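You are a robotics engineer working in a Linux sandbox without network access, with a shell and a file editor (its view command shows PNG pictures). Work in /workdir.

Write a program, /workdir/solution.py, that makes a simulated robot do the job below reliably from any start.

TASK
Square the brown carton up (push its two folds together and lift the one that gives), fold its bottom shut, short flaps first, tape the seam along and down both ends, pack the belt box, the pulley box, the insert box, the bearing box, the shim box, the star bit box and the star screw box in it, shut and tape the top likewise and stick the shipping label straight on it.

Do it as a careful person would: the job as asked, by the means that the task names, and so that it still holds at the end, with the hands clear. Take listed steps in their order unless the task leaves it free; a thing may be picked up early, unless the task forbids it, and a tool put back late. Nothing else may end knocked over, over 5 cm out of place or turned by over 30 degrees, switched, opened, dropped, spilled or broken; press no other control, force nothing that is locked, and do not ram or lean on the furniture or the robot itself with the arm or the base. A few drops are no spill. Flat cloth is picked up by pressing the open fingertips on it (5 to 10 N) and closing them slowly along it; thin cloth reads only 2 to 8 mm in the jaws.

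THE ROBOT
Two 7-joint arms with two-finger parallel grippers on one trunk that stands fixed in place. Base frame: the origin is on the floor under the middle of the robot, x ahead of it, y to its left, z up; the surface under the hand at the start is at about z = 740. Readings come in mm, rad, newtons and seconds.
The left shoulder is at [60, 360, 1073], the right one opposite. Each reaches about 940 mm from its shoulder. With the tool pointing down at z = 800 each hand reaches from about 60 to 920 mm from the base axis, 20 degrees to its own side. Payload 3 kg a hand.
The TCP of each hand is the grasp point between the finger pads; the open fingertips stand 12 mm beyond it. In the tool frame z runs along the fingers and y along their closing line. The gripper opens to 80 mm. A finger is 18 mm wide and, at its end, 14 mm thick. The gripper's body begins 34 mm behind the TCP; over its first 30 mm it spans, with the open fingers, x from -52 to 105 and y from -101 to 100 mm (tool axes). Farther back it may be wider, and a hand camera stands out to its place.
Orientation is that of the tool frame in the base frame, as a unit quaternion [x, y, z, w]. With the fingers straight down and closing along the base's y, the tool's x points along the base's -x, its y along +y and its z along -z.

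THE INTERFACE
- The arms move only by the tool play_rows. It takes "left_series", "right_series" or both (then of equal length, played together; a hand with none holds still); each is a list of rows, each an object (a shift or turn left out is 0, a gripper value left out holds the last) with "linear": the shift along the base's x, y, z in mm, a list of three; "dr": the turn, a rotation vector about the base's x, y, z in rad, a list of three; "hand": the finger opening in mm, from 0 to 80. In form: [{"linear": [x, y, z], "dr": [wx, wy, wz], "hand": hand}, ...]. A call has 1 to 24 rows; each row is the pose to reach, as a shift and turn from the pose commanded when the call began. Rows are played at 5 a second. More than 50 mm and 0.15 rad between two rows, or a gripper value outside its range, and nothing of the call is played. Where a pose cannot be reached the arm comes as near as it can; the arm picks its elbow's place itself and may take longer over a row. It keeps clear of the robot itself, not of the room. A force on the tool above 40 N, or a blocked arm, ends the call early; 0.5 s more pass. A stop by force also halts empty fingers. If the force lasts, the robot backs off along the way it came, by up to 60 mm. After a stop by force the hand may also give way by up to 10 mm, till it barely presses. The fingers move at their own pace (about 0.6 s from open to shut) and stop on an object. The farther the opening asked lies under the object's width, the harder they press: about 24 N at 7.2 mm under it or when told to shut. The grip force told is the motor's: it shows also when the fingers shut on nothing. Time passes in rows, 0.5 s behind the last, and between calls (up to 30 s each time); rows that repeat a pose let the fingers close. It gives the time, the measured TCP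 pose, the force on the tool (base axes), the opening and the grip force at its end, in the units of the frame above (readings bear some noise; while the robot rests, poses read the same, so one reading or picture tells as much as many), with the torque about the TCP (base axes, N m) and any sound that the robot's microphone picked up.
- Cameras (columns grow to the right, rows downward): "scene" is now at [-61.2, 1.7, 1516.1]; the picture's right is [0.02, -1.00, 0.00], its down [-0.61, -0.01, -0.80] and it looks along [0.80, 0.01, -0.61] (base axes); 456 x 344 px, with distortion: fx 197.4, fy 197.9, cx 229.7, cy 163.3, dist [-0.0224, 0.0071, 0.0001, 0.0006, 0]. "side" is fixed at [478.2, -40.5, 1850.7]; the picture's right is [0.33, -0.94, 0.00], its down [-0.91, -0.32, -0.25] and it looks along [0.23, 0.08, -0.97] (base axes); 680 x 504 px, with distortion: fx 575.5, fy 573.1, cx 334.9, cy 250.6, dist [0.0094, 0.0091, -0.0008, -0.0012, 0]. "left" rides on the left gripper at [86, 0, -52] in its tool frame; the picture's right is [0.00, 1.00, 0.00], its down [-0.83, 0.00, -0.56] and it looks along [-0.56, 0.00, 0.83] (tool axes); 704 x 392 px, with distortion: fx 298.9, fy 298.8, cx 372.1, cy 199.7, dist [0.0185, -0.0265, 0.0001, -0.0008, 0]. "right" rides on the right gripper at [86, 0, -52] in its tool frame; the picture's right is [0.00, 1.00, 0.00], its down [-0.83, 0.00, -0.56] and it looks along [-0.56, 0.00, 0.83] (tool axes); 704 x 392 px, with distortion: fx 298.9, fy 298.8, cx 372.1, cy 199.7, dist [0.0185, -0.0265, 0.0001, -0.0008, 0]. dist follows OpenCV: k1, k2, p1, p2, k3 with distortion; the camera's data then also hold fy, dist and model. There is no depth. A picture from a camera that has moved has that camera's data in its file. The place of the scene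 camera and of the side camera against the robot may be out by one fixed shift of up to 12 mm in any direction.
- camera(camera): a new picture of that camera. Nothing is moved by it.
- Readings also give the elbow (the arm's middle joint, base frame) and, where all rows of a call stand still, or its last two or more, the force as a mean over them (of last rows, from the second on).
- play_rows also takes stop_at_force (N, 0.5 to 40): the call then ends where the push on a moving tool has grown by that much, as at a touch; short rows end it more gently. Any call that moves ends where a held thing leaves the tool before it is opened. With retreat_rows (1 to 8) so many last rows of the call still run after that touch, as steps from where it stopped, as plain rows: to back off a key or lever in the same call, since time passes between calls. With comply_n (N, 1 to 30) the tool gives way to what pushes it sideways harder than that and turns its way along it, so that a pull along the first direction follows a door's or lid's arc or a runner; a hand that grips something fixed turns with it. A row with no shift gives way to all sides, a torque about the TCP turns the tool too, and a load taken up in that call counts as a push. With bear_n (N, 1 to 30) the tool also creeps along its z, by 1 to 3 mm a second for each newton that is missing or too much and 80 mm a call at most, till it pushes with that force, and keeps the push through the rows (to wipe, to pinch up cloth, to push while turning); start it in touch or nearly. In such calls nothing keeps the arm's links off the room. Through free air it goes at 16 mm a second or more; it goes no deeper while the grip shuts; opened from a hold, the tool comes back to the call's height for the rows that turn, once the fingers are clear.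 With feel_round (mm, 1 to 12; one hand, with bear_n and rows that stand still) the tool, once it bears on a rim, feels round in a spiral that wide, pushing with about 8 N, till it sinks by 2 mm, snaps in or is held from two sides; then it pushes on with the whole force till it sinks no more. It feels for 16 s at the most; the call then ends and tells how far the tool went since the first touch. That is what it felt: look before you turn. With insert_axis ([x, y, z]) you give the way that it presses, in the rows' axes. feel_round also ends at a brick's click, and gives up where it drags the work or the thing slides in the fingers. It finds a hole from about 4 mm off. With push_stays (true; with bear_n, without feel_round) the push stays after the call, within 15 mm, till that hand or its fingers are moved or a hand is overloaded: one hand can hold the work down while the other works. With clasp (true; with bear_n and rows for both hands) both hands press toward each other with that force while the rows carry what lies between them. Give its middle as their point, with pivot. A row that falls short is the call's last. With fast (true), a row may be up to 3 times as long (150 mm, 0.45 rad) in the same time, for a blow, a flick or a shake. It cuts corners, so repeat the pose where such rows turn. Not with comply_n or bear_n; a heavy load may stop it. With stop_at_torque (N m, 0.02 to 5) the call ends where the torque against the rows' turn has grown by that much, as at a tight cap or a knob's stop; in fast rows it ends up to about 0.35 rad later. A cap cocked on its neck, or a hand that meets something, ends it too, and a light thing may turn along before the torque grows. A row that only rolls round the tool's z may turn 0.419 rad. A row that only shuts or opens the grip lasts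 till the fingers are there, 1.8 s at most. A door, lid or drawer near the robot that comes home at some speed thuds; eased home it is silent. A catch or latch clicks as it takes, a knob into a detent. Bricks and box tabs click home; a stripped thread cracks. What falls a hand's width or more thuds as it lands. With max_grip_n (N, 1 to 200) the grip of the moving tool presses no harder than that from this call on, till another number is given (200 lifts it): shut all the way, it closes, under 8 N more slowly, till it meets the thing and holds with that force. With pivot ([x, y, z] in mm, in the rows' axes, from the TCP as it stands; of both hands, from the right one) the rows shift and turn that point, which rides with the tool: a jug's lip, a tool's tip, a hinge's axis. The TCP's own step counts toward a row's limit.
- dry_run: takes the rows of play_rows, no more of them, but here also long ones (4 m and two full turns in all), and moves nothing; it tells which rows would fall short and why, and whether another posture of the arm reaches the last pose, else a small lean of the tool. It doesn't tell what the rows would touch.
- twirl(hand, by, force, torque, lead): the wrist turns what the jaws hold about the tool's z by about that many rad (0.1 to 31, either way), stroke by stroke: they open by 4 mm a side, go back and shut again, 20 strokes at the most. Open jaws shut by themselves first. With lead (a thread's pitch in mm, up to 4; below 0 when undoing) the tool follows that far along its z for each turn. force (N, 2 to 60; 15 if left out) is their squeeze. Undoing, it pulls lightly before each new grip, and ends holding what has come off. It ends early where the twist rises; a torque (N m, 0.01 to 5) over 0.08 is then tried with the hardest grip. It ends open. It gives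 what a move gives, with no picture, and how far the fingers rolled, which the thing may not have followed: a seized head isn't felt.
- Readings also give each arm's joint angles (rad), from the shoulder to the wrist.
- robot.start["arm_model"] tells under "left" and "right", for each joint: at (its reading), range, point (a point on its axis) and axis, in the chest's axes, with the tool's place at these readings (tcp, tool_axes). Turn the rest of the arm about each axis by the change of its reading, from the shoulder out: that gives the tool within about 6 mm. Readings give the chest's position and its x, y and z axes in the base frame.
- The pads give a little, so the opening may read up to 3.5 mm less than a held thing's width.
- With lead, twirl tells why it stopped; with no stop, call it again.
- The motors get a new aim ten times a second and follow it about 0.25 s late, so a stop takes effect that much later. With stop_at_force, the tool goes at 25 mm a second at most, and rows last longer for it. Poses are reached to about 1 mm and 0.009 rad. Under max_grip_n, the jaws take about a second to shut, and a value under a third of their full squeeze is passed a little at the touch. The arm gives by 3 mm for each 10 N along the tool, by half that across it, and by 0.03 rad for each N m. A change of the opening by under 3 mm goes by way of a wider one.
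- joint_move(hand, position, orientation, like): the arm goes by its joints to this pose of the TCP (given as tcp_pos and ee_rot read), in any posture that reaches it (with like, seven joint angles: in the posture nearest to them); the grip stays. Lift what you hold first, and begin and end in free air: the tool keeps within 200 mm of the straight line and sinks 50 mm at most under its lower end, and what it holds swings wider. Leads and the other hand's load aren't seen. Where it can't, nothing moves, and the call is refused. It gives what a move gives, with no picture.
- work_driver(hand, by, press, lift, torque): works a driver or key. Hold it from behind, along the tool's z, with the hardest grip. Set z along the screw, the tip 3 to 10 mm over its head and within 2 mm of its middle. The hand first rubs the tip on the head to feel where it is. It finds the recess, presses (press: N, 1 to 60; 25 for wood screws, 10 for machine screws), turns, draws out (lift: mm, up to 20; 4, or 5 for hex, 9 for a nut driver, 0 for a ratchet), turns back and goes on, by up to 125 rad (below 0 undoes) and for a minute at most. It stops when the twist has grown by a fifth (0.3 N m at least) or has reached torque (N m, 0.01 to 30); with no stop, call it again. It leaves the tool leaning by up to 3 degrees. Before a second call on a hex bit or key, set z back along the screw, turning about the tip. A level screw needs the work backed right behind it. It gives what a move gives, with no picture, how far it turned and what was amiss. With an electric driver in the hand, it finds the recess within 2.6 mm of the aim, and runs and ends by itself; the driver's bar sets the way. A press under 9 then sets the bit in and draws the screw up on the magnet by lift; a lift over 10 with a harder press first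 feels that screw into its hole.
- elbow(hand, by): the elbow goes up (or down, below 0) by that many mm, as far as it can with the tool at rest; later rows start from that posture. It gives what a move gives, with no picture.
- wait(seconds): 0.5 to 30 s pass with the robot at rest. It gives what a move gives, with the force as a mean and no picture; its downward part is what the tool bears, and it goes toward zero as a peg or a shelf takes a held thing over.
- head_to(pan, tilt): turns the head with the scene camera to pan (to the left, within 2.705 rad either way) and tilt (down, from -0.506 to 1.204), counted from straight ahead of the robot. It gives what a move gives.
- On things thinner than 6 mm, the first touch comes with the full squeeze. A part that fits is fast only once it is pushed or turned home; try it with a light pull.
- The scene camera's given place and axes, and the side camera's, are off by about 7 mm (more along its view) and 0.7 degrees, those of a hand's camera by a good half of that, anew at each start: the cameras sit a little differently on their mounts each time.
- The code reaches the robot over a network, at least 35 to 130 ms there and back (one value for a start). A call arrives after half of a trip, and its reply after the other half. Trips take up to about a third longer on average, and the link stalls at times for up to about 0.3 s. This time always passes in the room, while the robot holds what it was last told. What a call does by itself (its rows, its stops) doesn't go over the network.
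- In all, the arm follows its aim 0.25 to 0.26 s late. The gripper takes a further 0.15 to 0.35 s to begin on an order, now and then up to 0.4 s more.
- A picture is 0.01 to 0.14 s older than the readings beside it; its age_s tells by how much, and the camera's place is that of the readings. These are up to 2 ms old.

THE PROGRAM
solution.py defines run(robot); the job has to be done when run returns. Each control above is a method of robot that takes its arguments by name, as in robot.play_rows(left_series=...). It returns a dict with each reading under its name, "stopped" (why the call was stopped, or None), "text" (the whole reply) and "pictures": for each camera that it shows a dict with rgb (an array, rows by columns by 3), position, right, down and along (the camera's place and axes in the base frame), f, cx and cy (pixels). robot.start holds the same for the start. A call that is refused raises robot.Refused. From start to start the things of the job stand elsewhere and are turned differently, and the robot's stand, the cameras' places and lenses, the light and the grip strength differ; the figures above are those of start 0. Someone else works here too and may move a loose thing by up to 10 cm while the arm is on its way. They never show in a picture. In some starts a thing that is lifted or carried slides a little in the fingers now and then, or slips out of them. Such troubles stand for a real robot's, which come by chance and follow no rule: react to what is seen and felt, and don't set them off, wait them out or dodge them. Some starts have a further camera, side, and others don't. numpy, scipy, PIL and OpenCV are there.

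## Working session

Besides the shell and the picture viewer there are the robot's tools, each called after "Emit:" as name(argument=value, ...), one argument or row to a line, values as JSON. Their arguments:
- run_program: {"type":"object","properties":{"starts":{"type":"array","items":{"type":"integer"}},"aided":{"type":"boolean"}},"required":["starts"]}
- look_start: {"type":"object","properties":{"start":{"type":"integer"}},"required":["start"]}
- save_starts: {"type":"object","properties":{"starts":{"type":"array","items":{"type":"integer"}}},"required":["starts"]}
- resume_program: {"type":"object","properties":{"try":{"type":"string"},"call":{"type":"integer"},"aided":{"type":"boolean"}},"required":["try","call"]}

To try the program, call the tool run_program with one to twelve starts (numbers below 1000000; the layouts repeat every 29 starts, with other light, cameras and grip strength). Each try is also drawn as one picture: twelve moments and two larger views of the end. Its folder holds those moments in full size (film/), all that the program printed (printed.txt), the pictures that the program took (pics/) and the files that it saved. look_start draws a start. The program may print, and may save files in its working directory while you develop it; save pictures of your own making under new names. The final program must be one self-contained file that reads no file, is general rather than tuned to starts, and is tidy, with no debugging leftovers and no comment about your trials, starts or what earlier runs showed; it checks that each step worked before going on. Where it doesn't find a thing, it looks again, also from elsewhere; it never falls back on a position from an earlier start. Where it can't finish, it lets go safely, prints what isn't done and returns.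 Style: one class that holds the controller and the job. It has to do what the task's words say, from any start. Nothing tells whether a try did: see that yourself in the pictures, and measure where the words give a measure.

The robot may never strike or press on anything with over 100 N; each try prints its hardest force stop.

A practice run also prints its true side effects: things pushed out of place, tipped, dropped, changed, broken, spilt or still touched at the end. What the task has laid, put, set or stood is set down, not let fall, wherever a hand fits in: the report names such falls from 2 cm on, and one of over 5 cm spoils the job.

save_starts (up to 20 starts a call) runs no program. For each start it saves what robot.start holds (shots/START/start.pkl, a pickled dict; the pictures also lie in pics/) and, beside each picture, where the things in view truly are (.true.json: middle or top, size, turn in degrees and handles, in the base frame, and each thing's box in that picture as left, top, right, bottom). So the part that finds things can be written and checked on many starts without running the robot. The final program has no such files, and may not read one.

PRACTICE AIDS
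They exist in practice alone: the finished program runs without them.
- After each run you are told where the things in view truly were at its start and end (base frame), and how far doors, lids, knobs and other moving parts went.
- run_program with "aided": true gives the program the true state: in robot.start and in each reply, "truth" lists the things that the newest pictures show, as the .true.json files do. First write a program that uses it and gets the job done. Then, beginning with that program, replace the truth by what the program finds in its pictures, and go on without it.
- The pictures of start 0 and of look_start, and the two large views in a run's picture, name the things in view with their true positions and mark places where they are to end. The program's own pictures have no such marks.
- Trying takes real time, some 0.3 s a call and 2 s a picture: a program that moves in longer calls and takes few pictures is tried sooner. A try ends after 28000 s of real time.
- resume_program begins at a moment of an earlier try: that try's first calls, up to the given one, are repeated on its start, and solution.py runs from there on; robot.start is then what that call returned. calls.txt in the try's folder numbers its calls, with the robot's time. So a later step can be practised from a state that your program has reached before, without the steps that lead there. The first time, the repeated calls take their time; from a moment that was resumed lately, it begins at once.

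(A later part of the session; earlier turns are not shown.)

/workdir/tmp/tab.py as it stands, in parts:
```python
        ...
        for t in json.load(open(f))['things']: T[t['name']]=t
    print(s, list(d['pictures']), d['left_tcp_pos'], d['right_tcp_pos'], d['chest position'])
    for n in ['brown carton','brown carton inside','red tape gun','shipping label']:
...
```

View /workdir/tmp/a.png

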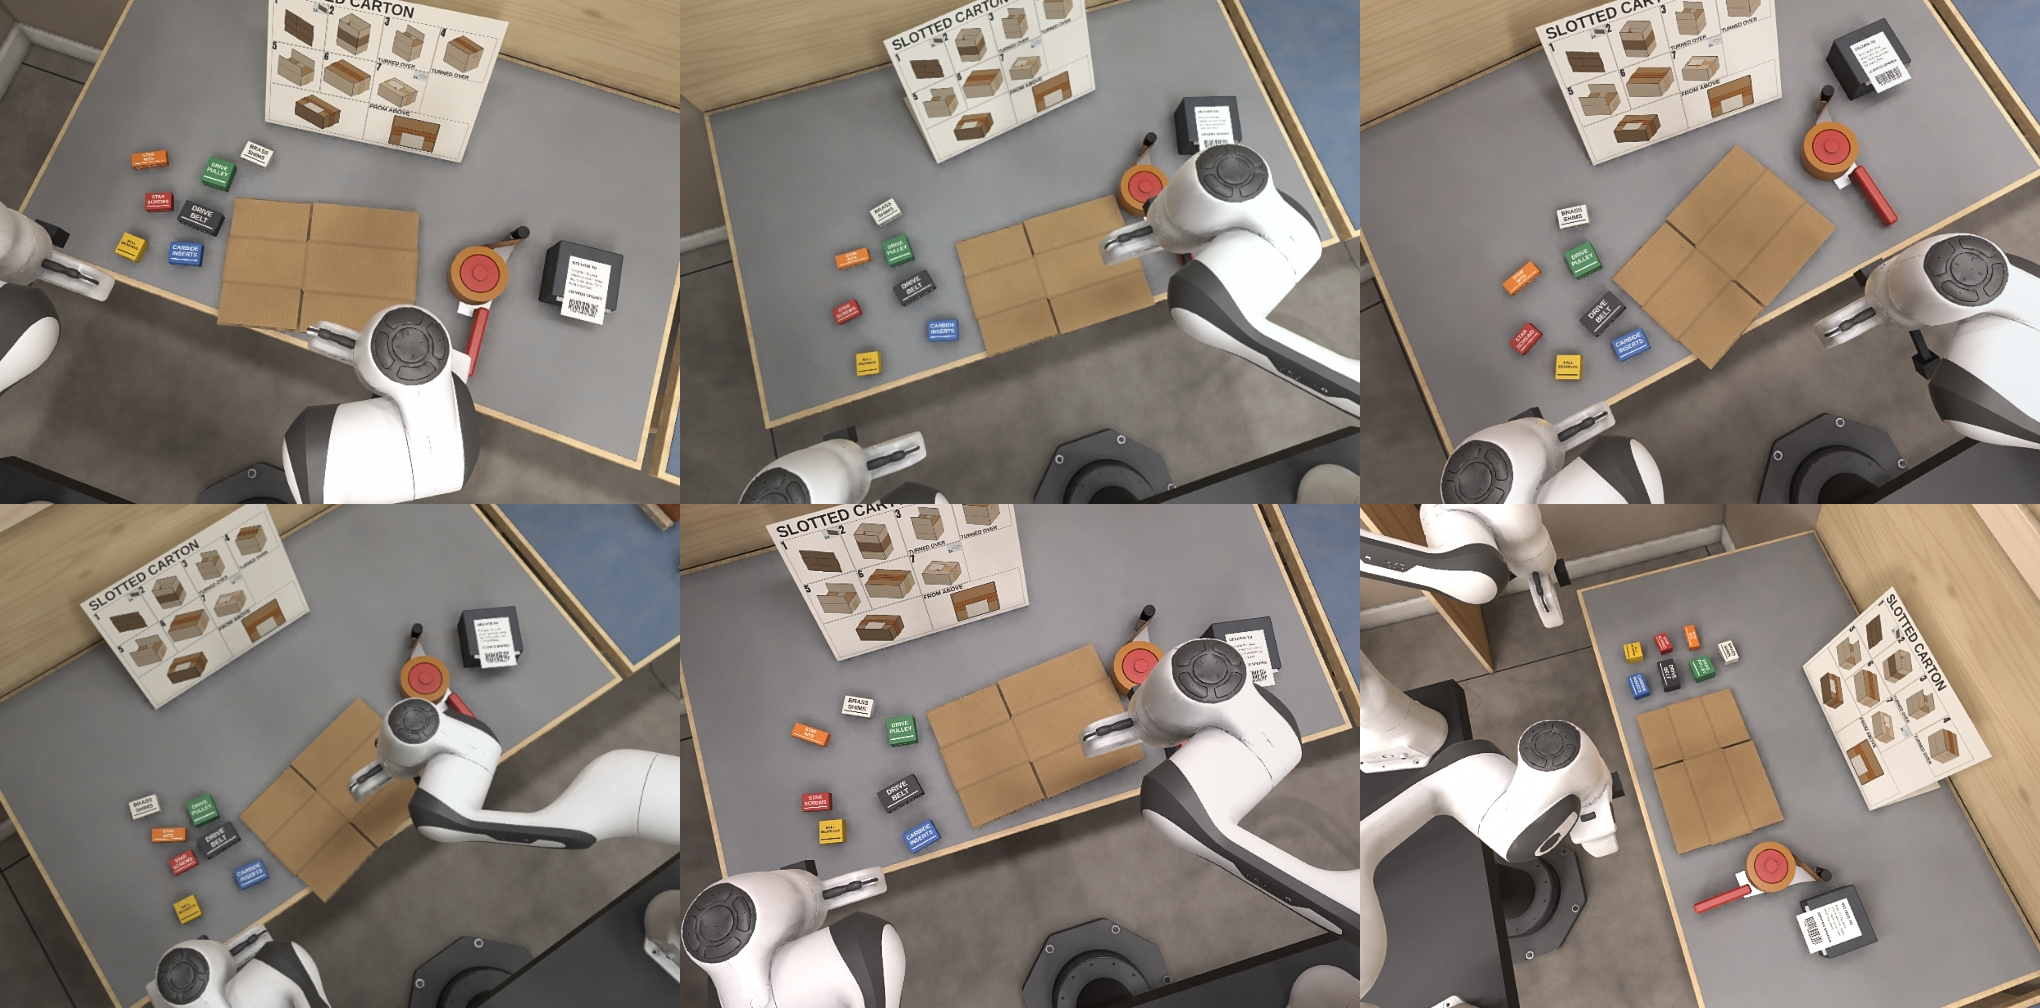

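View /workdir/tmp/b.png

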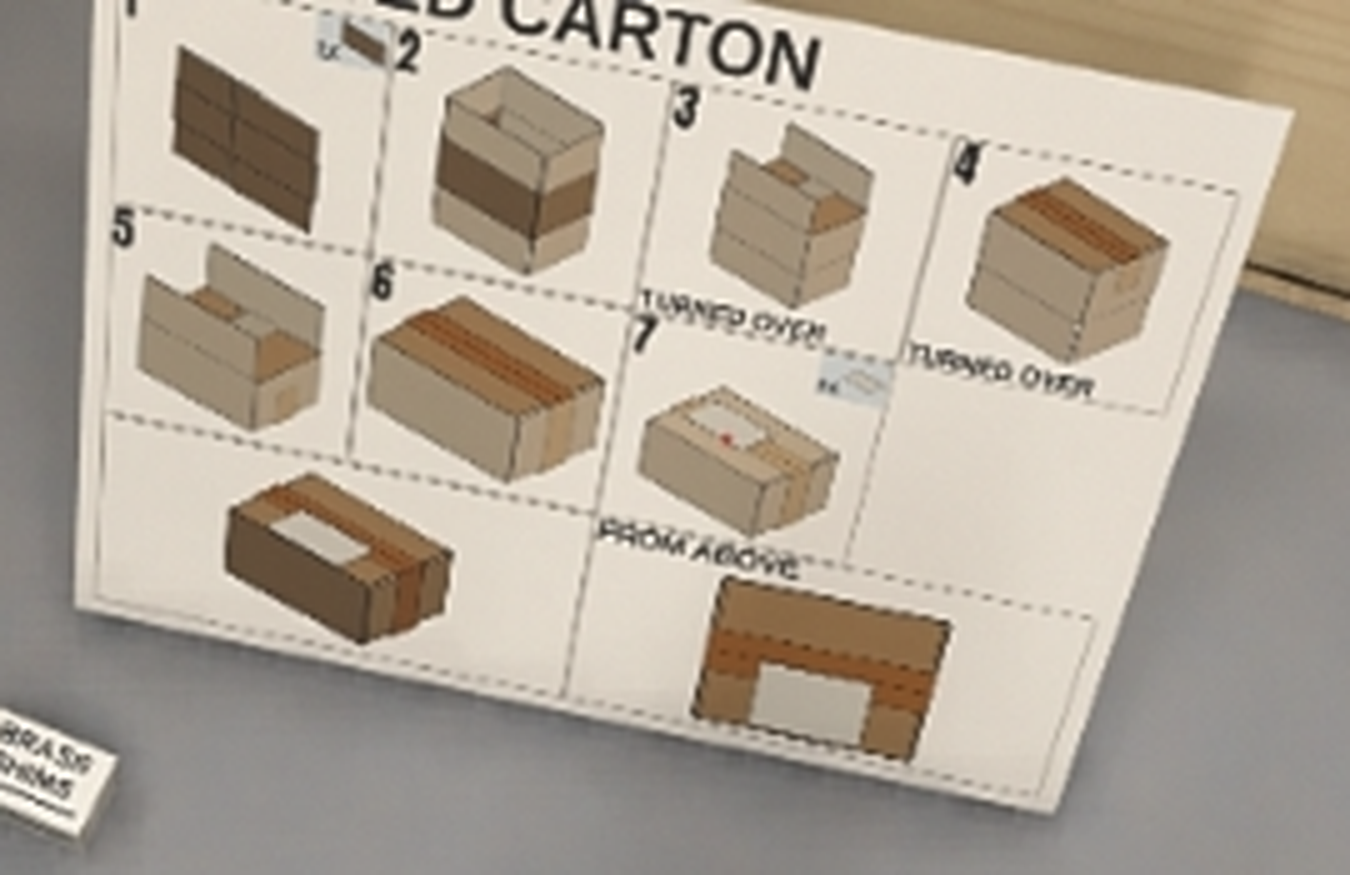

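```bash
cd /workdir; mkdir -p dev; cat > dev/lib.py <<'E'
import numpy as np, cv2, time, json, pickle
from scipy.spatial.transform import Rotation as Rot, Slerp
np.set_printoptions(precision=1, suppress=True, linewidth=200)
def V(*a): return np.array(a[0] if len(a)==1 else a, float)
def unit(v): v=V(v); return v/np.linalg.norm(v)
def frame(z, y=None, x=None):
    z=unit(z)
    if y is not None:
        y=V(y); y=unit(y-z*(y@z)); x=np.cross(y,z)
    else:
        x=V(x); x=unit(x-z*(x@z)); y=np.cross(z,x)
    return np.c_[x,y,z]
def rotv(axis,deg): return Rot.from_rotvec(unit(axis)*np.radians(deg)).as_matrix()
DOWN=frame((0,0,-1),(0,1,0))
X,Y,Z=np.eye(3)
class B:
    def __init__(s,robot):
        s.r=robot; s.last=robot.start; s.n=0
        s.cmd={h:s.pose(h) for h in ('left','right')}
    def pose(s,h):
        return V(s.last[h+'_tcp_pos']), Rot.from_quat(s.last[h+'_ee_rot']).as_matrix()
    def F(s,h): return V(s.last[h+'_contact_force'])
    def rep(s,tag=''):
        o=s.last
        print(tag,'t=%.1f'%o['t'],'STOP:%s'%o['stopped'] if o['stopped'] else '', ' | '.join('%s %s F%s g%.1f'%(h[0],V(o[h+'_tcp_pos']),V(o[h+'_contact_force']),o[h+'_finger_gap']) for h in ('left','right')), o.get('sound',''))
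    def path(s,left=None,right=None,step=40,rstep=0.14,**kw):
        """each is a list of waypoints (p,R,hand); lists of equal length"""
        W={h:w for h,w in (('left',left),('right',right)) if w}
        n=len(next(iter(W.values())))
        rows={h:[] for h in W}; cur={h:s.cmd[h] for h in W}
        for i in range(n):
            k=1; tg={}
            for h in W:
                w=list(W[h][i])+[None]*2
                p=cur[h][0] if w[0] is None else V(w[0]); R=cur[h][1] if w[1] is None else w[1]
                rv=Rot.from_matrix(R@cur[h][1].T).as_rotvec()
                k=max(k,int(np.ceil(np.linalg.norm(p-cur[h][0])/step-1e-6)),int(np.ceil(np.linalg.norm(rv)/rstep-1e-6)))
                tg[h]=(p,R,rv,w[2])
            for h in W:
                p,R,rv,g=tg[h]
                for j in range(1,k+1):
                    rows[h].append((cur[h][0]+(p-cur[h][0])*j/k, Rot.from_rotvec(rv*j/k).as_matrix()@cur[h][1], g))
                cur[h]=(p,R)
        N=len(next(iter(rows.values())))
        for a in range(0,N,24):
            args={}
            for h in W:
                p0,R0=s.cmd[h]; L=[]
                for p,R,g in rows[h][a:a+24]:
                    d={'linear':(p-p0).tolist(),'dr':Rot.from_matrix(R@R0.T).as_rotvec().tolist()}
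                    if g is not None: d['hand']=float(g)
                    L.append(d)
                args[h+'_series']=L
            s.last=s.r.play_rows(**args,**kw); s.n+=1
            if s.last['stopped']:
                for h in W: s.cmd[h]=s.pose(h)
                return False
            for h in W:
                s.cmd[h]=rows[h][min(a+24,N)-1][:2]
                if np.linalg.norm(s.pose(h)[0]-s.cmd[h][0])>6 or 'bear_n' in kw or 'comply_n' in kw:
                    print('  off',h,s.pose(h)[0]-s.cmd[h][0]); s.cmd[h]=s.pose(h)
        return True
    def go(s,h,p=None,R=None,g=None,**kw): return s.path(**{h:[(p,R,g)]},**kw)
    def jm(s,h,p,R,like=None):
        k={'like':list(like)} if like is not None else {}
        s.last=s.r.joint_move(hand=h,position=list(map(float,p)),orientation=Rot.from_matrix(R).as_quat().tolist(),**k)
        s.cmd[h]=s.pose(h)
    def cam(s,c,name=None):
        o=s.r.camera(camera=c); s.shot=o
        P=o['pictures'][c]
        if name:
            cv2.imwrite(name+'.png',P['rgb'][:,:,::-1]); pickle.dump({k:v for k,v in P.items()},open(name+'.pkl','wb'))
        return P
    def truth(s,o=None):
        return {t['name']:t for t in (o or s.shot).get('truth',[])}
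    def lookpose(s,target,dirn,dist,up):
        """tool pose whose camera looks along dirn at the target; up = world direction of picture's up"""
        al=unit(dirn); dn=-V(up); dn=unit(dn-al*(dn@al)); rt=np.cross(dn,al)
        Ct=np.c_[[0,1,0],[-0.826,0,-0.563],[-0.563,0,0.826]]
        R=np.c_[rt,dn,al]@Ct.T
        u,_,vt=np.linalg.svd(R); R=u@vt
        return V(target)-al*dist-R@V(86,0,-52),R
E
cat > dev/mk.sh <<'E'
#!/bin/bash
cd /workdir; cat dev/lib.py "$@" > solution.py
E
chmod +x dev/mk.sh
cat > dev/e1.py <<'E'
def run(robot):
    b=B(robot)
    t=time.time()
    b.go('right',(600,-250,1000)); print(time.time()-t, b.last.keys(), b.last['pictures'].keys()); print(b.last['text'])
    p,R=b.lookpose((790,-240,780),(0.3,0,-1),220,(-1,0,0)); b.go('right',p,R); b.rep(); b.cam('right','g_top')
    print(b.shot['text']); print(b.shot.keys()); print(b.shot.get('truth'))
    p,R=b.lookpose((850,-240,780),(0.5,0,-1),170,(-1,0,0)); b.go('right',p,R); b.rep(); b.cam('right','g_top2')
    p,R=b.lookpose((820,-240,770),(0.0,-1,-1),200,(0,1,0)); b.go('right',p+Z*100,R);b.go('right',p,R); b.rep(); b.cam('right','g_left')
    b.go('right',p+Z*100,R)
    p,R=b.lookpose((845,-380,815),(0.5,0,-1),200,(-1,0,0)); b.go('right',p+Z*50,R); b.go('right',p,R); b.rep(); b.cam('right','lab_top')
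    b.go('right',(600,-350,1000),DOWN)
    p,R=b.lookpose((845,-380,800),(1,0,-0.6),230,(0,0,-1));  b.go('right',p+Z*50,R); b.go('right',p,R); b.rep(); b.cam('right','lab_front')
    b.cam('side','side'); b.cam('scene','scene')
    p,R=b.lookpose((1000,150,830),(1,0,-0.7),260,(0,0,-1));  b.go('left',p,R); b.rep(); b.cam('left','card')
    print(time.time()-t)
E
dev/mk.sh dev/e1.py
```

```text
(no output)
```

Emit:
run_program(
  starts=[5],
  aided=true,
)

```text
start 5: the program ran to its end; ended at 24 s after 20 calls; force stops 0; side effects: none; picture: runs/003_start5/film.png
truly, at the start (base frame, mm): brown carton middle [725.0, 130.0, 742.0], turned -90.0 degrees; belt box middle [710.0, 320.0, 754.0], turned -92.0 degrees; brown carton inside top [680.0, 130.0, 823.0], turned -90.0 degrees; pulley box middle [800.0, 310.0, 755.0], turned -86.0 degrees; insert box middle [625.0, 315.0, 751.0], turned -87.0 degrees; bearing box middle [640.0, 415.0, 754.0], turned -95.0 degrees; shim box middle [885.0, 340.0, 750.0], turned -88.0 degrees; star bit box middle [805.0, 415.0, 750.0], turned -94.0 degrees; star screw box middle [725.0, 420.0, 751.0], turned -84.0 degrees; shipping label middle [845.0, -380.0, 815.0], turned -90.0 degrees; brown carton back bottom flap middle [634.0, -30.0, 751.0], turned to 0.0 degrees (shut 90.0, open 0.0); brown carton back wall middle [725.0, -30.0, 751.0], turned to 178.0 degrees (shut 90.0, open 0.0); brown carton front bottom flap middle [634.0, 130.0, 742.0], turned to 0.0 degrees (shut 90.0, open 0.0); brown carton left bottom flap middle [638.0, 160.0, 748.0], turned to 0.0 degrees (shut 90.0, open 0.0); brown carton left wall middle [725.0, 160.0, 748.0], turned to 2.0 degrees (shut 90.0, open 0.0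); red tape gun middle [744.0, -241.0, 769.0], turned 2.0 degrees
truly, at the end (base frame, mm): belt box middle [710.0, 320.0, 754.0], turned -92.0 degrees; brown carton inside top [680.0, 130.0, 823.0], turned -90.0 degrees; pulley box middle [800.0, 310.0, 755.0], turned -86.0 degrees; insert box middle [625.0, 315.0, 751.0], turned -87.0 degrees; bearing box middle [640.0, 415.0, 754.0], turned -95.0 degrees; shim box middle [885.0, 340.0, 750.0], turned -88.0 degrees; star bit box middle [805.0, 415.0, 750.0], turned -94.0 degrees; star screw box middle [725.0, 420.0, 751.0], turned -84.0 degrees; shipping label middle [845.0, -380.0, 815.0], turned -90.0 degrees; label feeder middle [871.0, -380.0, 777.0], turned -90.0 degrees; red tape gun middle [744.0, -241.0, 769.0], turned 2.0 degrees; brown carton left top flap middle [812.0, 160.0, 748.0], turned to 0.0 degrees (shut 90.0, open 0.0); brown carton front top flap middle [816.0, 130.0, 742.0], turned to 0.0 degrees (shut 90.0, open 0.0); brown carton left wall middle [725.0, 160.0, 748.0], turned to 2.0 degrees (shut 90.0, open 0.0); brown carton back top flap middle [816.0, -30.0, 751.0], turned to 0.0 degrees (shut 90.0, open 0.0); brown carton back wall middle [725.0, -30.0, 751.0], turned to 178.0 degrees (shut 90.0, open 0.0)
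truly, parts that move: brown carton back bottom flap turns from 90 (shut) to 0 (open) degrees: 0 at the start, 0 to 0 on the way, 0 at the end; brown carton back wall turns from 90 (shut) to 0 (open) degrees: 178 at the start, 178 to 178 on the way, 178 at the end; brown carton front bottom flap turns from 90 (shut) to 0 (open) degrees: 0 at the start, 0 to 0 on the way, 0 at the end; brown carton left bottom flap turns from 90 (shut) to 0 (open) degrees: 0 at the start, 0 to 0 on the way, 0 at the end; brown carton left wall turns from 90 (shut) to 0 (open) degrees: 2 at the start, 2 to 2 on the way, 2 at the end; brown carton back top flap turns from 90 (shut) to 0 (open) degrees: 0 at the start, 0 to 0 on the way, 0 at the end; brown carton right top flap turns from 90 (shut) to 0 (open) degrees: -0 at the start, -0 to -0 on the way, -0 at the end; brown carton right wall turns from 90 (shut) to 0 (open) degrees: 2 at the start, 2 to 2 on the way, 2 at the end
t_top_z': [740.0, 762.0]}, {'name': 'bearing box', 'centre': [640.0, 415.0, 754.0], 'size': [44.0, 44.0, 28.0], 'yaw': -95.0, 'tilt': 0, 'foot_top_z': [740.0, 768.0]}, {'name': 'shim box', 'centre': [885.0, 340.0, 750.0], 'size': [58.0, 38.0, 20.0], 'yaw': -88.0, 'tilt': 0, 'foot_top_z': [740.0, 760.0]}, {'name': 'star bit box', 'centre': [805.0, 415.0, 750.0], 'size': [70.0, 28.0, 20.0], 'yaw': -94.0, 'tilt': 0, 'foot_top_z': [740.0, 760.0]}, {'name': 'star screw box', 'centre': [725.0, 420.0, 751.0], 'size': [52.0, 34.0, 22.0], 'yaw': -84.0, 'tilt': 0, 'foot_top_z': [740.0, 762.0]}, {'name': 'shipping label', 'centre': [845.0, -380.0, 815.0], 'size': [76.0, 114.0, 0.0], 'yaw': -90.0, 'tilt': 0, 'foot_top_z': [814.0, 816.0]}, {'name': 'red tape gun', 'centre': [744.0, -241.0, 769.0], 'size': [307.0, 125.0, 58.0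], 'yaw': 2.0, 'tilt': 0, 'foot_top_z': [740.0, 798.0], 'handles': [[651.0, -262.0, 769.0]]}, {'name': 'label feeder', 'centre': [871.0, -380.0, 777.0], 'size': [120.0, 118.0, 75.0], 'yaw': -90.0, 'tilt': 0, 'foot_top_z': [740.0, 815.0]}, {'name': 'brown carton right top flap', 'centre': [812.0, -60.0, 745.0], 'handles': [[845.0, -60.0, 745.0]], 'moves': 'turns', 'axis': [0.0, -1.0, 0.03], 'pivot': [772.0, -60.0, 745.0], 'now': -0.0, 'shut_open': [90.0, 0.0]}, {'name': 'brown carton right wall', 'centre': [725.0, -60.0, 745.0], 'moves': 'turns', 'axis': [-1.0, 0.0, 0.0], 'pivot': [725.0, 20.0, 743.0], 'now': 2.0, 'shut_open': [90.0, 0.0]}, {'name': 'brown carton back top flap', 'centre': [816.0, -30.0, 751.0], 'handles': [[849.0, -30.0, 751.0]], 'moves': 'turns', 'axis': [0.0, 1.0, 0.0], 'pivot': [776.0, -30.0, 751.0], 'now': 0.0, 'shut_open': [90.0, 0.0]}, {'name': 'brown carton back wall', 'centre': [725.0, -30.0, 751.0], 'moves': 'turns', 'axis': [-1.0, 0.0, 0.0], 'pivot': [725.0, -140.0, 749.0], 'now': 178.0, 'shut_open': [90.0, 0.0]}]
  off right [-51.3  -0.8  35.5]
 t=4.7  l [ 495.6  400.2 1045.2] F[-0.3  0.2 -0.1] g80.1 | r [ 800.9 -240.8  904.5] F[ 0.8 -0.5 -0.2] g80.0 
 t=9.0  l [ 495.6  400.  1045.3] F[-0.2  0.3  0.5] g80.1 | r [ 821.  -193.7  877.9] F[-0.9 -0.3 -0.2] g80.0 
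  off right [-1.  16.2 -0. ]
 t=14.2  l [ 495.8  399.9 1045.5] F[ 0.  -0.8 -0.7] g80.1 | r [ 834.1 -378.9  932.1] F[0.7 0.3 0.9] g80.0 
 t=20.4  l [ 495.3  400.  1045.4] F[-0.2 -0.6  0.5] g80.1 | r [ 752.6 -378.5  909.7] F[ 0.1 -0.8  0.8] g80.0 
 t=24.3  l [885.8 149.  964. ] F[ 0.5 -0.1  0.5] g80.1 | r [ 752.7 -378.8  909.5] F[-0.1  0.3  0.1] g80.0 
41.38109588623047
```

```bash
cd /workdir; ls -R runs/003_start5 | head -60; head -c 3000 runs/003_start5/printed.txt; cat runs/003_start5/calls.txt | cut -c1-200
```

```text
runs/003_start5:
calls.txt
card.pkl
card.png
film
film.png
g_left.pkl
g_left.png
g_top.pkl
g_top.png
g_top2.pkl
g_top2.png
lab_front.pkl
lab_front.png
lab_top.pkl
lab_top.png
pics
printed.txt
scene.pkl
scene.png
side.pkl
side.png
solution.py

runs/003_start5/film:
00_0s.png
01_0s.png
02_8s.png
03_8s.png
04_13s.png
05_13s.png
06_19s.png
07_19s.png
08_21s.png
09_21s.png
10_24s.png
11_24s.png

runs/003_start5/pics:
000_left.json
000_left.png
000_right.json
000_right.png
000_scene.json
000_scene.png
000_side.json
000_side.png
003_right.json
003_right.png
005_right.json
005_right.png
009_right.json
009_right.png
014_right.json
014_right.png
019_right.json
019_right.png
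020_side.json
020_side.png
021_scene.json
2.170588254928589 dict_keys(['stopped', 'text', 't', 'left_tcp_pos', 'left_ee_rot', 'left_contact_force', 'left_torque', 'left_finger_gap', 'left_gripper_force', 'left_joint angles', 'left_elbow', 'right_tcp_pos', 'right_ee_rot', 'right_contact_force', 'right_torque', 'right_finger_gap', 'right_gripper_force', 'right_joint angles', 'right_elbow', "right joints allow a turn about the tool's z of", 'chest position', 'chest axes', 'head pan, tilt', 'truth', 'pictures']) dict_keys([])
t: 1.8
left_tcp_pos: [495.4, 400.2, 1045.3]
left_ee_rot: [0.0, 1.0, 0.0, 0.0]
left_contact_force: [-0.3, -0.8, -0.4]
left_torque: [-0.02, -0.01, 0.02]
left_finger_gap: 80.1
left_gripper_force: 0.0
left_joint angles: [-0.075, -0.302, -0.016, 2.466, -0.005, 0.976, -0.087]
left_elbow: [44.3, 359.9, 1400.3]
right_tcp_pos: [602.0, -251.1, 1003.7]
right_ee_rot: [-0.001, 1.0, 0.001, -0.001]
right_contact_force: [-0.4, 0.2, 0.8]
right_torque: [0.02, -0.01, 0.02]
right_finger_gap: 80.0
right_gripper_force: 0.0
right_joint angles: [-0.283, 0.103, 0.489, 2.138, -0.059, 0.915, 0.237]
right_elbow: [174.5, -350.1, 1377.8]
right joints allow a turn about the tool's z of: [1.745, -3.84]
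chest position: [-0.1, 0.2, 1073.0]
chest axes: [[1.0, 0.0, 0.0002], [0.0, 1.0, -0.0002], [-0.0002, 0.0002, 1.0]]
head pan, tilt: [0.087, 0.728]
 t=3.7  l [ 495.4  400.  1045.5] F[ 0.2 -0.2 -0.3] g80.1 | r [ 788.2 -241.   916.4] F[-0.4 -0.9  0.5] g80.0 
taken
dict_keys(['stopped', 'text', 'taken', 'truth', 'pictures'])
[{'name': 'brown carton', 'centre': [725.0, 130.0, 742.0], 'size': [220.0, 101.0, 4.0], 'yaw': -90.0, 'tilt': 0, 'foot_top_z': [740.0, 743.0]}, {'name': 'belt box', 'centre': [710.0, 320.0, 754.0], 'size': [80.0, 44.0, 28.0], 'yaw': -92.0, 'tilt': 0, 'foot_top_z': [740.0, 768.0]}, {'name': 'brown carton inside', 'top': [680.0, 130.0, 823.0], 'size': [208.0, 148.0], 'yaw': -90.0}, {'name': 'pulley box', 'centre': [800.0, 310.0, 755.0], 'size': [54.0, 54.0, 30.0], 'yaw': -86.0, 'tilt': 0, 'foot_top_z': [740.0, 770.0]}, {'name': 'insert box', 'centre': [625.0, 315.0, 751.0], 'size': [62.0, 42.0, 22.0], 'yaw': -87.0, 'tilt': 0, 'foot_top_z': [740.0, 762.0]}, {'name': 'bearing box', 'centre': [640.0, 415.0, 754.0], 'size': [44.0, 44.0, 28.0], 'yaw': -95.0, 'tilt': 0, 'foot_top_z': [740.0, 768.0]}, {'name': 'shim box', 'centre': [885.0, 340.0, 750.0], 'size': [58.0, 38.0, 20.0], 'yaw': -88.0, 'tilt': 0, 'foot_top_z': [740.0, 760.0]}, {'name': 'star bit box', 'centre': [805.0, 415.0, 750.0], 'size': [70.0, 28.0, 20.0], 'yaw': -94.0, 'tilt': 0, 'foot_top_z': [740.0, 760.0]}, {'name': 'star screw box', 'centre': [725.0, 420.0, 751.0], 'size': [52.0, 34.0, 22.0], 'yaw': -84.0, 'tilt': 0, 'foot_top_z': [740.0, 762.0]}, {'name': 'shipping label', 'centre': [845.0, -380.0, 815.0], 'size': [76.0, 114.0, 0.0], 'yaw': -90.0, 'tilt': 0, 'foot_top_z': [814.0, 816.0]}, {'name': 'red tape gun', 'centre': [744.0, -241.0, 769.0], 'size': [307.0, 125.0, 58.0], 'yaw': 2.0, 'tilt':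 0, 'foot_top_z': [740.0, 798.0]1 1.8 s play_rows
2 3.7 s play_rows
3 3.7 s camera
4 4.7 s play_rows
5 4.7 s camera
6 7.7 s play_rows
7 9.0 s play_rows
8 9.1 s camera
9 10.3 s play_rows
10 13.3 s play_rows
11 14.2 s play_rows
12 14.3 s camera
13 17.3 s play_rows
14 19.4 s play_rows
15 20.4 s play_rows
16 20.4 s camera
17 20.5 s camera
18 20.6 s camera
19 24.3 s play_rows
20 24.4 s camera
```

```bash
cd /workdir; cat > tmp/mont.py <<'E'
import sys
from PIL import Image, ImageDraw
# usage: mont.py out cols scale files...
out,cols,sc=sys.argv[1],int(sys.argv[2]),float(sys.argv[3])
ims=[]
for f in sys.argv[4:]:
    crop=None
    if '@' in f: f,c=f.split('@'); crop=tuple(map(int,c.split(',')))
    m=Image.open(f).convert('RGB')
    if crop: m=m.crop(crop)
    m=m.resize((int(m.width*sc),int(m.height*sc)),Image.LANCZOS)
    ImageDraw.Draw(m).text((3,3),f.split('/')[-1],fill=(255,255,0)); ims.append(m)
w=max(m.width for m in ims); h=max(m.height for m in ims)
W=Image.new('RGB',(w*cols,h*((len(ims)+cols-1)//cols)))
for i,m in enumerate(ims): W.paste(m,((i%cols)*w,(i//cols)*h))
W.save(out)
E
cd runs/003_start5; python3 ../../tmp/mont.py ../../tmp/a.png 2 1.4 g_top.png g_top2.png g_left.png lab_top.png lab_front.png card.png
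```

```text
(no output)
```

View /workdir/tmp/a.png

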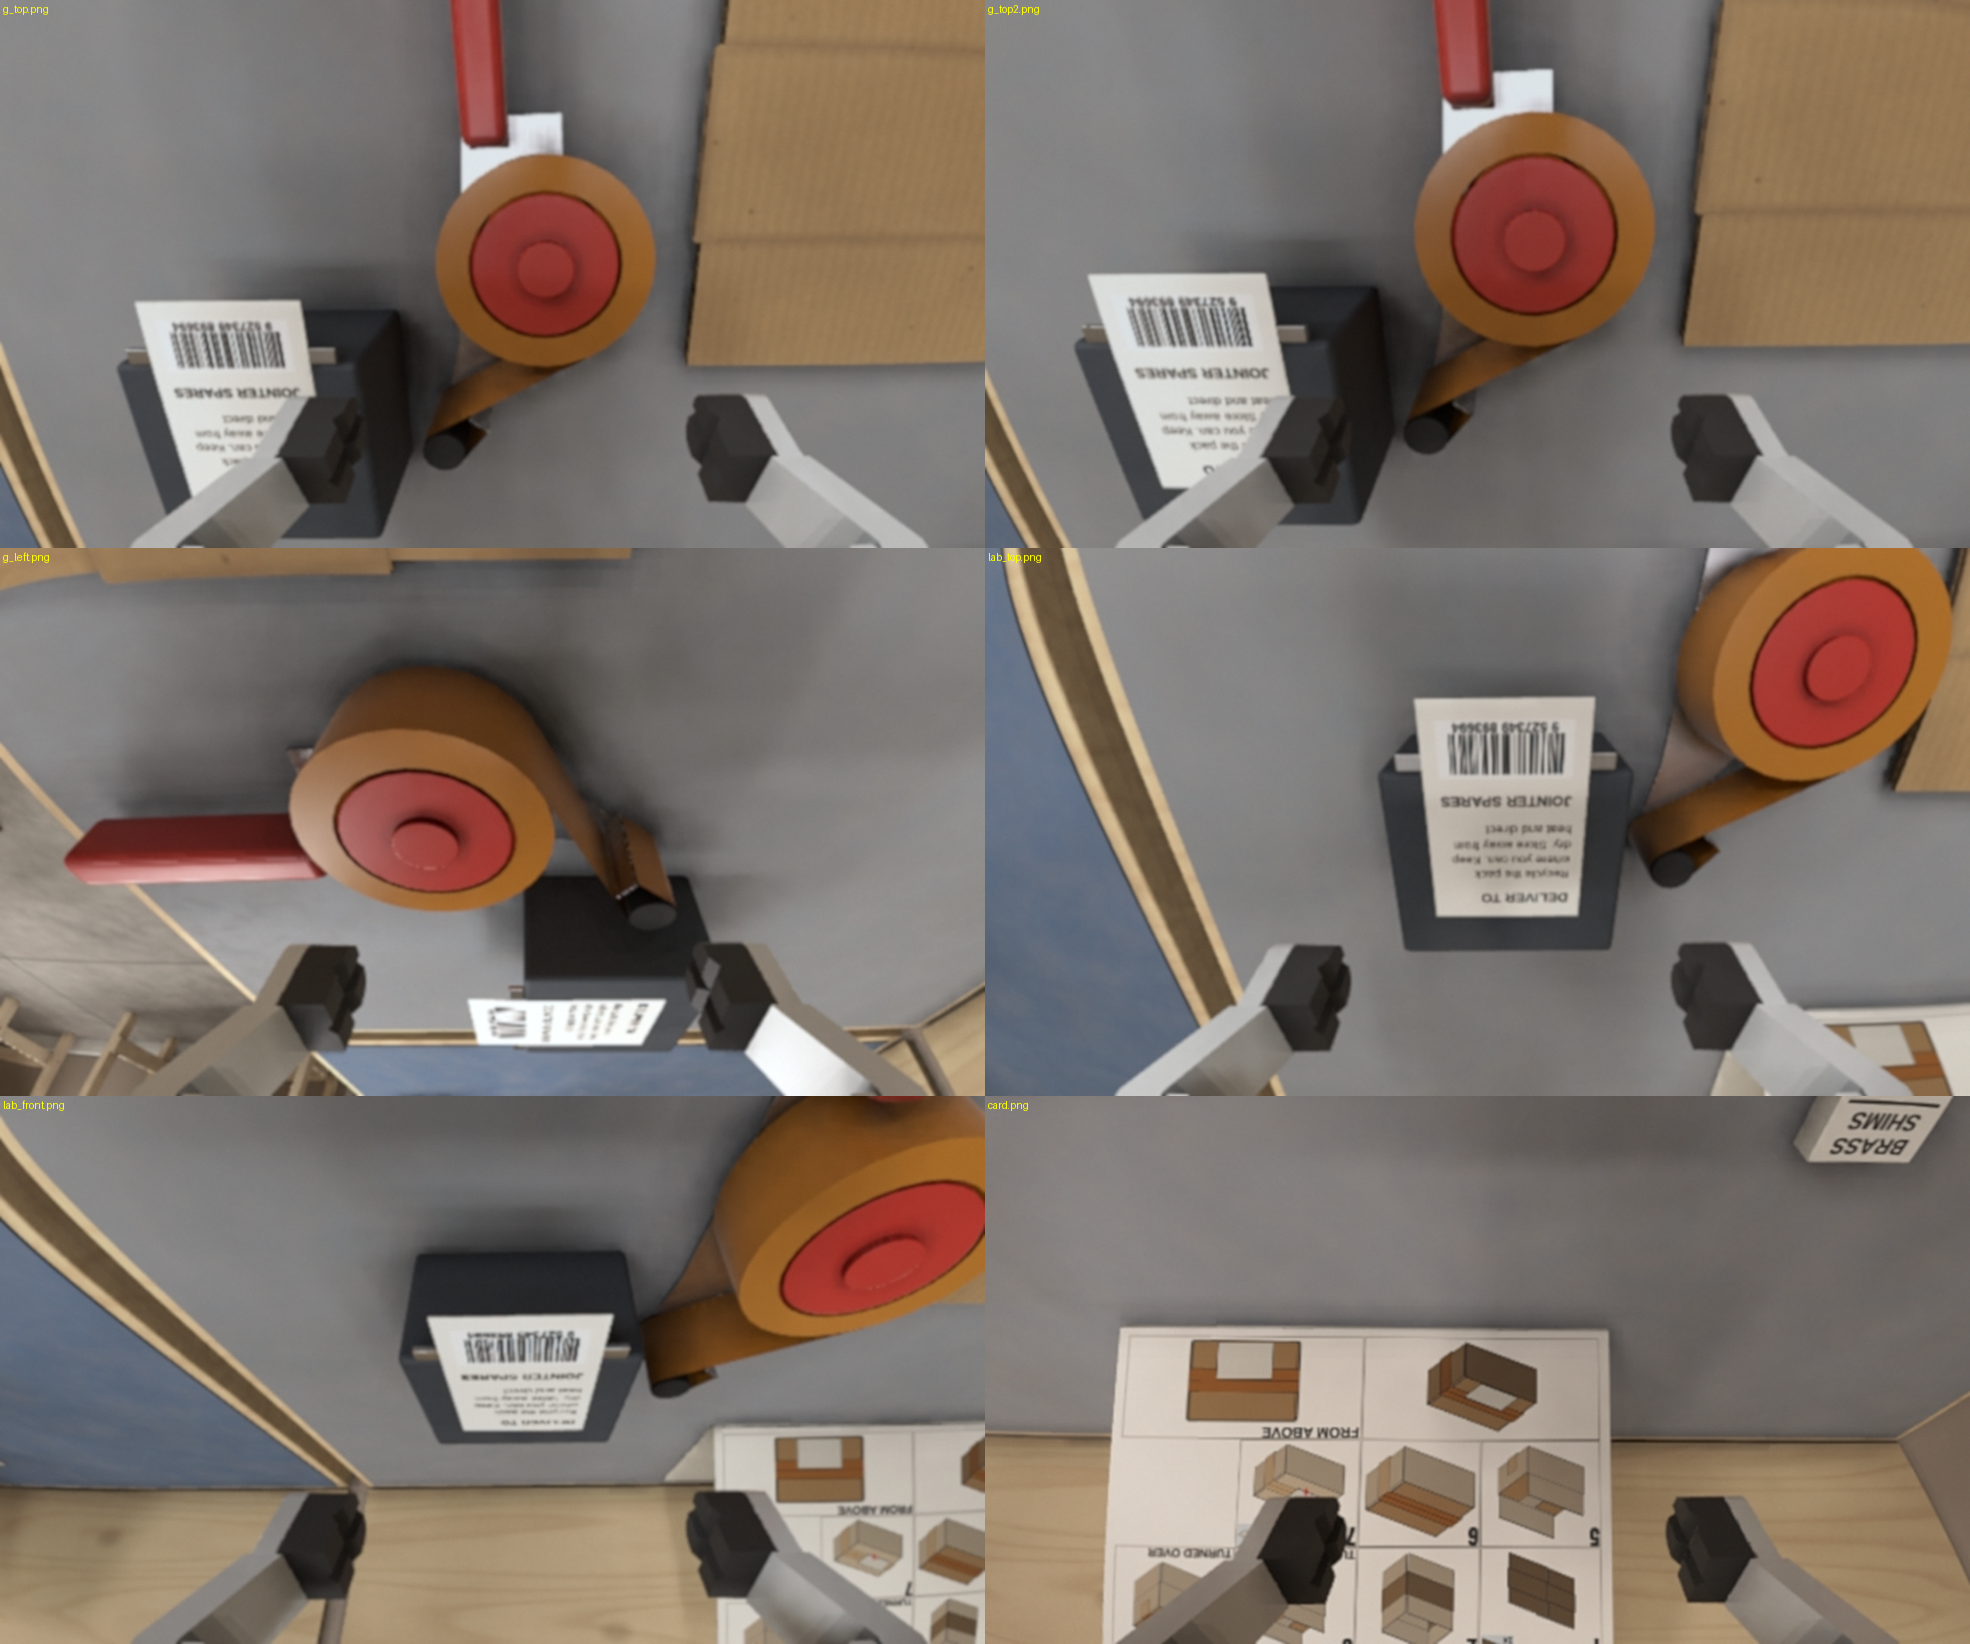

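```bash
cd /workdir; cat > dev/vis.py <<'E'
import numpy as np, cv2, pickle, json
def load(f):
    if f.endswith('.pkl'): return pickle.load(open(f,'rb'))
    d=json.load(open(f[:-4]+'.json')); d['rgb']=cv2.imread(f)[:,:,::-1].copy(); return d
def proj(P,pts):
    q=np.asarray(pts,float)-np.asarray(P['position'])
    z=q@np.asarray(P['along']); x=q@np.asarray(P['right'])/z; y=q@np.asarray(P['down'])/z
    k1,k2,p1,p2,k3=P['dist']; r=x*x+y*y; d=1+k1*r+k2*r*r+k3*r**3
    u=x*d+2*p1*x*y+p2*(r+2*x*x); v=y*d+p1*(r+2*y*y)+2*p2*x*y
    o=np.stack([P['f']*u+P['cx'],P['fy']*v+P['cy']],-1); o[(z<1)|(r>2.6)]=-1000
    return o
def ray(P,uv):
    K=np.array([[P['f'],0,P['cx']],[0,P['fy'],P['cy']],[0,0,1]])
    n=cv2.undistortPoints(np.array(uv,float).reshape(-1,1,2),K,np.array(P['dist'],float)).reshape(-1,2)
    d=n[:,:1]*np.asarray(P['right'])+n[:,1:]*np.asarray(P['down'])+np.asarray(P['along'])
    return d/np.linalg.norm(d,axis=1,keepdims=True)
def hit(P,uv,o,n=(0,0,1)):
    if np.isscalar(o): o=(0,0,o)
    d=ray(P,uv); n=np.asarray(n,float); c=np.asarray(P['position'])
    return c+d*(((np.asarray(o)-c)@n)/(d@n))[:,None]
def tri(obs):
    A=np.zeros((3,3)); b=np.zeros(3)
    for P,uv in obs:
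        d=ray(P,uv)[0]; M=np.eye(3)-np.outer(d,d); A+=M; b+=M@np.asarray(P['position'])
    return np.linalg.solve(A,b)
def ortho(P,o,eu,ev,ur,vr,s=3,grid=20):
    us=np.arange(ur[0],ur[1],1/s); vs=np.arange(vr[1],vr[0],-1/s)
    pts=np.asarray(o,float)+us[None,:,None]*np.asarray(eu,float)+vs[:,None,None]*np.asarray(ev,float)
    m=proj(P,pts).astype(np.float32)
    im=cv2.remap(P['rgb'][:,:,::-1].copy(),m[...,0],m[...,1],cv2.INTER_CUBIC)
    if grid:
        ov=im.copy()
        for u in range(int(np.ceil(ur[0]/grid))*grid,int(ur[1]),grid):
            x=int((u-ur[0])*s); cv2.line(ov,(x,0),(x,im.shape[0]),(255,255,0),1); cv2.putText(im,str(u),(x+2,12),0,0.4,(0,255,255),1)
        for v in range(int(np.ceil(vr[0]/grid))*grid,int(vr[1]),grid):
            y=int((vr[1]-v)*s); cv2.line(ov,(0,y),(im.shape[1],y),(255,255,0),1); cv2.putText(im,str(v),(2,y-2),0,0.4,(0,255,255),1)
        im=cv2.addWeighted(im,0.75,ov,0.25,0)
    return im
E
cat > dev/e2.py <<'E'
def run(robot):
    b=B(robot)
    b.go('right',(700,-250,1000))
    # straight down on the roller
    R=rotv(Y,20)@DOWN
    def cam_at(c,R): return V(c)-R@V(86,0,-52)
    R=rotv(Z,90)@rotv(Y,15)@DOWN
    for i,(c,R) in enumerate([((870,-275,885),rotv(Z,90)@rotv(Y,10)@DOWN),((860,-215,860),rotv(Z,-90)@DOWN)]):
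        p=cam_at(c,R)
        b.go('right',(p[0]-60,p[1],950),R); b.go('right',p,R,stop_at_force=5); b.rep(); b.cam('right','c%d'%i); b.go('right',(p[0]-60,p[1],950),R)
    R=rotv(Z,2)@DOWN
    b.go('right',(695,-260.5,900),R)
    b.go('right',(695,-260.5,768),R); b.cam('right','pre')
    b.path(right=[(None,None,0)]*3); b.rep(); print(b.last['right_gripper_force'])
    b.go('right',(695,-260.5,800),R); b.rep(); print(b.last['right_torque'])
    b.go('right',(695,-260.5,950),R); b.rep(); print(b.last['right_torque'])
    b.cam('right','held'); print(b.truth()['red tape gun'])
    b.go('right',(500,-100,980),rotv(Z,40)@R); b.rep(); print(b.last['right_torque'])
    b.cam('side','side'); print(b.truth()['red tape gun'])
E
dev/mk.sh dev/e2.py
```

```text
(no output)
```

Emit:
run_program(
  starts=[5],
  aided=true,
)

```text
start 5: the program ran to its end; ended at 35 s after 18 calls; force stops 0; side effects: pk gun is still touched; picture: runs/004_start5/film.png
truly, at the start (base frame, mm): brown carton middle [725.0, 130.0, 742.0], turned -90.0 degrees; belt box middle [710.0, 320.0, 754.0], turned -92.0 degrees; brown carton inside top [680.0, 130.0, 823.0], turned -90.0 degrees; pulley box middle [800.0, 310.0, 755.0], turned -86.0 degrees; insert box middle [625.0, 315.0, 751.0], turned -87.0 degrees; bearing box middle [640.0, 415.0, 754.0], turned -95.0 degrees; shim box middle [885.0, 340.0, 750.0], turned -88.0 degrees; star bit box middle [805.0, 415.0, 750.0], turned -94.0 degrees; star screw box middle [725.0, 420.0, 751.0], turned -84.0 degrees; shipping label middle [845.0, -380.0, 815.0], turned -90.0 degrees; brown carton back bottom flap middle [634.0, -30.0, 751.0], turned to 0.0 degrees (shut 90.0, open 0.0); brown carton back wall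 middle [725.0, -30.0, 751.0], turned to 178.0 degrees (shut 90.0, open 0.0); brown carton front bottom flap middle [634.0, 130.0, 742.0], turned to 0.0 degrees (shut 90.0, open 0.0); brown carton left bottom flap middle [638.0, 160.0, 748.0], turned to 0.0 degrees (shut 90.0, open 0.0); brown carton left wall middle [725.0, 160.0, 748.0], turned to 2.0 degrees (shut 90.0, open 0.0); red tape gun middle [744.0, -241.0, 769.0], turned 2.0 degrees
truly, at the end (base frame, mm): brown carton middle [725.0, 130.0, 742.0], turned -90.0 degrees; belt box middle [710.0, 320.0, 754.0], turned -92.0 degrees; brown carton inside top [680.0, 130.0, 823.0], turned -90.0 degrees; pulley box middle [800.0, 310.0, 755.0], turned -86.0 degrees; insert box middle [625.0, 315.0, 751.0], turned -87.0 degrees; bearing box middle [640.0, 415.0, 754.0], turned -95.0 degrees; shim box middle [885.0, 340.0, 750.0], turned -88.0 degrees; star bit box middle [805.0, 415.0, 750.0], turned -94.0 degrees; star screw box middle [725.0, 420.0, 751.0], turned -84.0 degrees; shipping label middle [845.0, -380.0, 815.0], turned -90.0 degrees; red tape gun middle [525.0, -52.0, 982.0], turned 42.0 degrees; brown carton back bottom flap middle [634.0, -30.0, 751.0], turned to 0.0 degrees (shut 90.0, open 0.0); brown carton back wall middle [725.0, -30.0, 751.0], turned to 178.0 degrees (shut 90.0, open 0.0); brown carton front bottom flap middle [634.0, 130.0, 742.0], turned to 0.0 degrees (shut 90.0, open 0.0); brown carton left bottom flap middle [638.0, 160.0, 748.0], turned to 0.0 degrees (shut 90.0, open 0.0); brown carton back top flap middle [816.0, -30.0, 751.0], turned to 0.0 degrees (shut 90.0, open 0.0)
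truly, parts that move: brown carton back bottom flap turns from 90 (shut) to 0 (open) degrees: 0 at the start, 0 to 0 on the way, 0 at the end; brown carton back wall turns from 90 (shut) to 0 (open) degrees: 178 at the start, 178 to 178 on the way, 178 at the end; brown carton front bottom flap turns from 90 (shut) to 0 (open) degrees: 0 at the start, 0 to 0 on the way, 0 at the end; brown carton left bottom flap turns from 90 (shut) to 0 (open) degrees: 0 at the start, 0 to 0 on the way, 0 at the end; brown carton left wall turns from 90 (shut) to 0 (open) degrees: 2 at the start, 2 to 2 on the way, 2 at the end; brown carton back top flap turns from 90 (shut) to 0 (open) degrees: 0 at the start, 0 to 0 on the way, 0 at the end; brown carton front top flap turns from 90 (shut) to 0 (open) degrees: 0 at the start, 0 to 0 on the way, 0 at the end; brown carton right top flap turns from 90 (shut) to 0 (open) degrees: -0 at the start, -0 to -0 on the way, -0 at the end
  off right [-27.2  -1.1  55.6]
 t=9.3  l [ 495.4  400.1 1045.3] F[ 0.3 -0.5 -0.1] g80.1 | r [ 842.8 -200.4  874.5] F[ 0.2 -0.1  0.6] g80.0 
 t=22.7  l [ 495.5  400.  1045.3] F[-0.4  0.5 -0.1] g80.1 | r [ 860.5 -299.3  805.7] F[-0.8  0.5 -0.8] g80.0 
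 t=30.6  l [ 495.5  400.  1045.3] F[-0.4  1.  -0.8] g80.1 | r [ 693.1 -262.5  767.5] F[-0.7  0.   0.3] g21.9 
42.6
 t=31.5  l [ 495.5  400.1 1045.3] F[-1.4  0.4  1.1] g80.1 | r [ 694.9 -261.3  800.1] F[ 0.6  0.1 -3.6] g21.9 
[-0.13, 0.33, -0.03]
 t=33.0  l [ 495.4  399.9 1045.3] F[-0.2 -0.4 -0.4] g80.1 | r [ 693.4 -262.7  949.5] F[-1.   0.5 -3.8] g21.9 
[-0.07, 0.3, -0.02]
{'name': 'red tape gun', 'centre': [744.0, -243.0, 951.0], 'size': [307.0, 125.0, 58.0], 'yaw': 2.0, 'tilt': 0, 'foot_top_z': [922.0, 981.0], 'handles': [[651.0, -264.0, 951.0]]}
 t=35.2  l [ 495.4  400.  1045.3] F[-0.2  0.1  0.2] g80.1 | r [499.3 -99.9 981.3] F[-0.1  0.7 -3.9] g21.9 
[-0.27, 0.15, 0.04]
{'name': 'red tape gun', 'centre': [525.0, -52.0, 982.0], 'size': [307.0, 125.0, 58.0], 'yaw': 42.0, 'tilt': 1, 'foot_top_z': [952.0, 1013.0], 'handles': [[468.0, -128.0, 983.0]]}
```

```bash
cd /workdir/runs/004_start5; python3 ../../tmp/mont.py ../../tmp/a.png 2 1.4 c0.png c1.png pre.png held.png; cd /workdir; python3 -c "
import sys; sys.path.insert(0,'dev')
from vis import *
a=ortho(load('runs/004_start5/c0.pkl'),(0,0,795),(1,0,0),(0,1,0),(700,920),(-310,-160),4.5,10)
b=ortho(load('runs/003_start5/g_top.pkl'),(0,0,795),(1,0,0),(0,1,0),(700,920),(-310,-160),4.5,10)
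cv2.imwrite('tmp/b.png',np.hstack([a,b]))"
```

```text
(no output)
```

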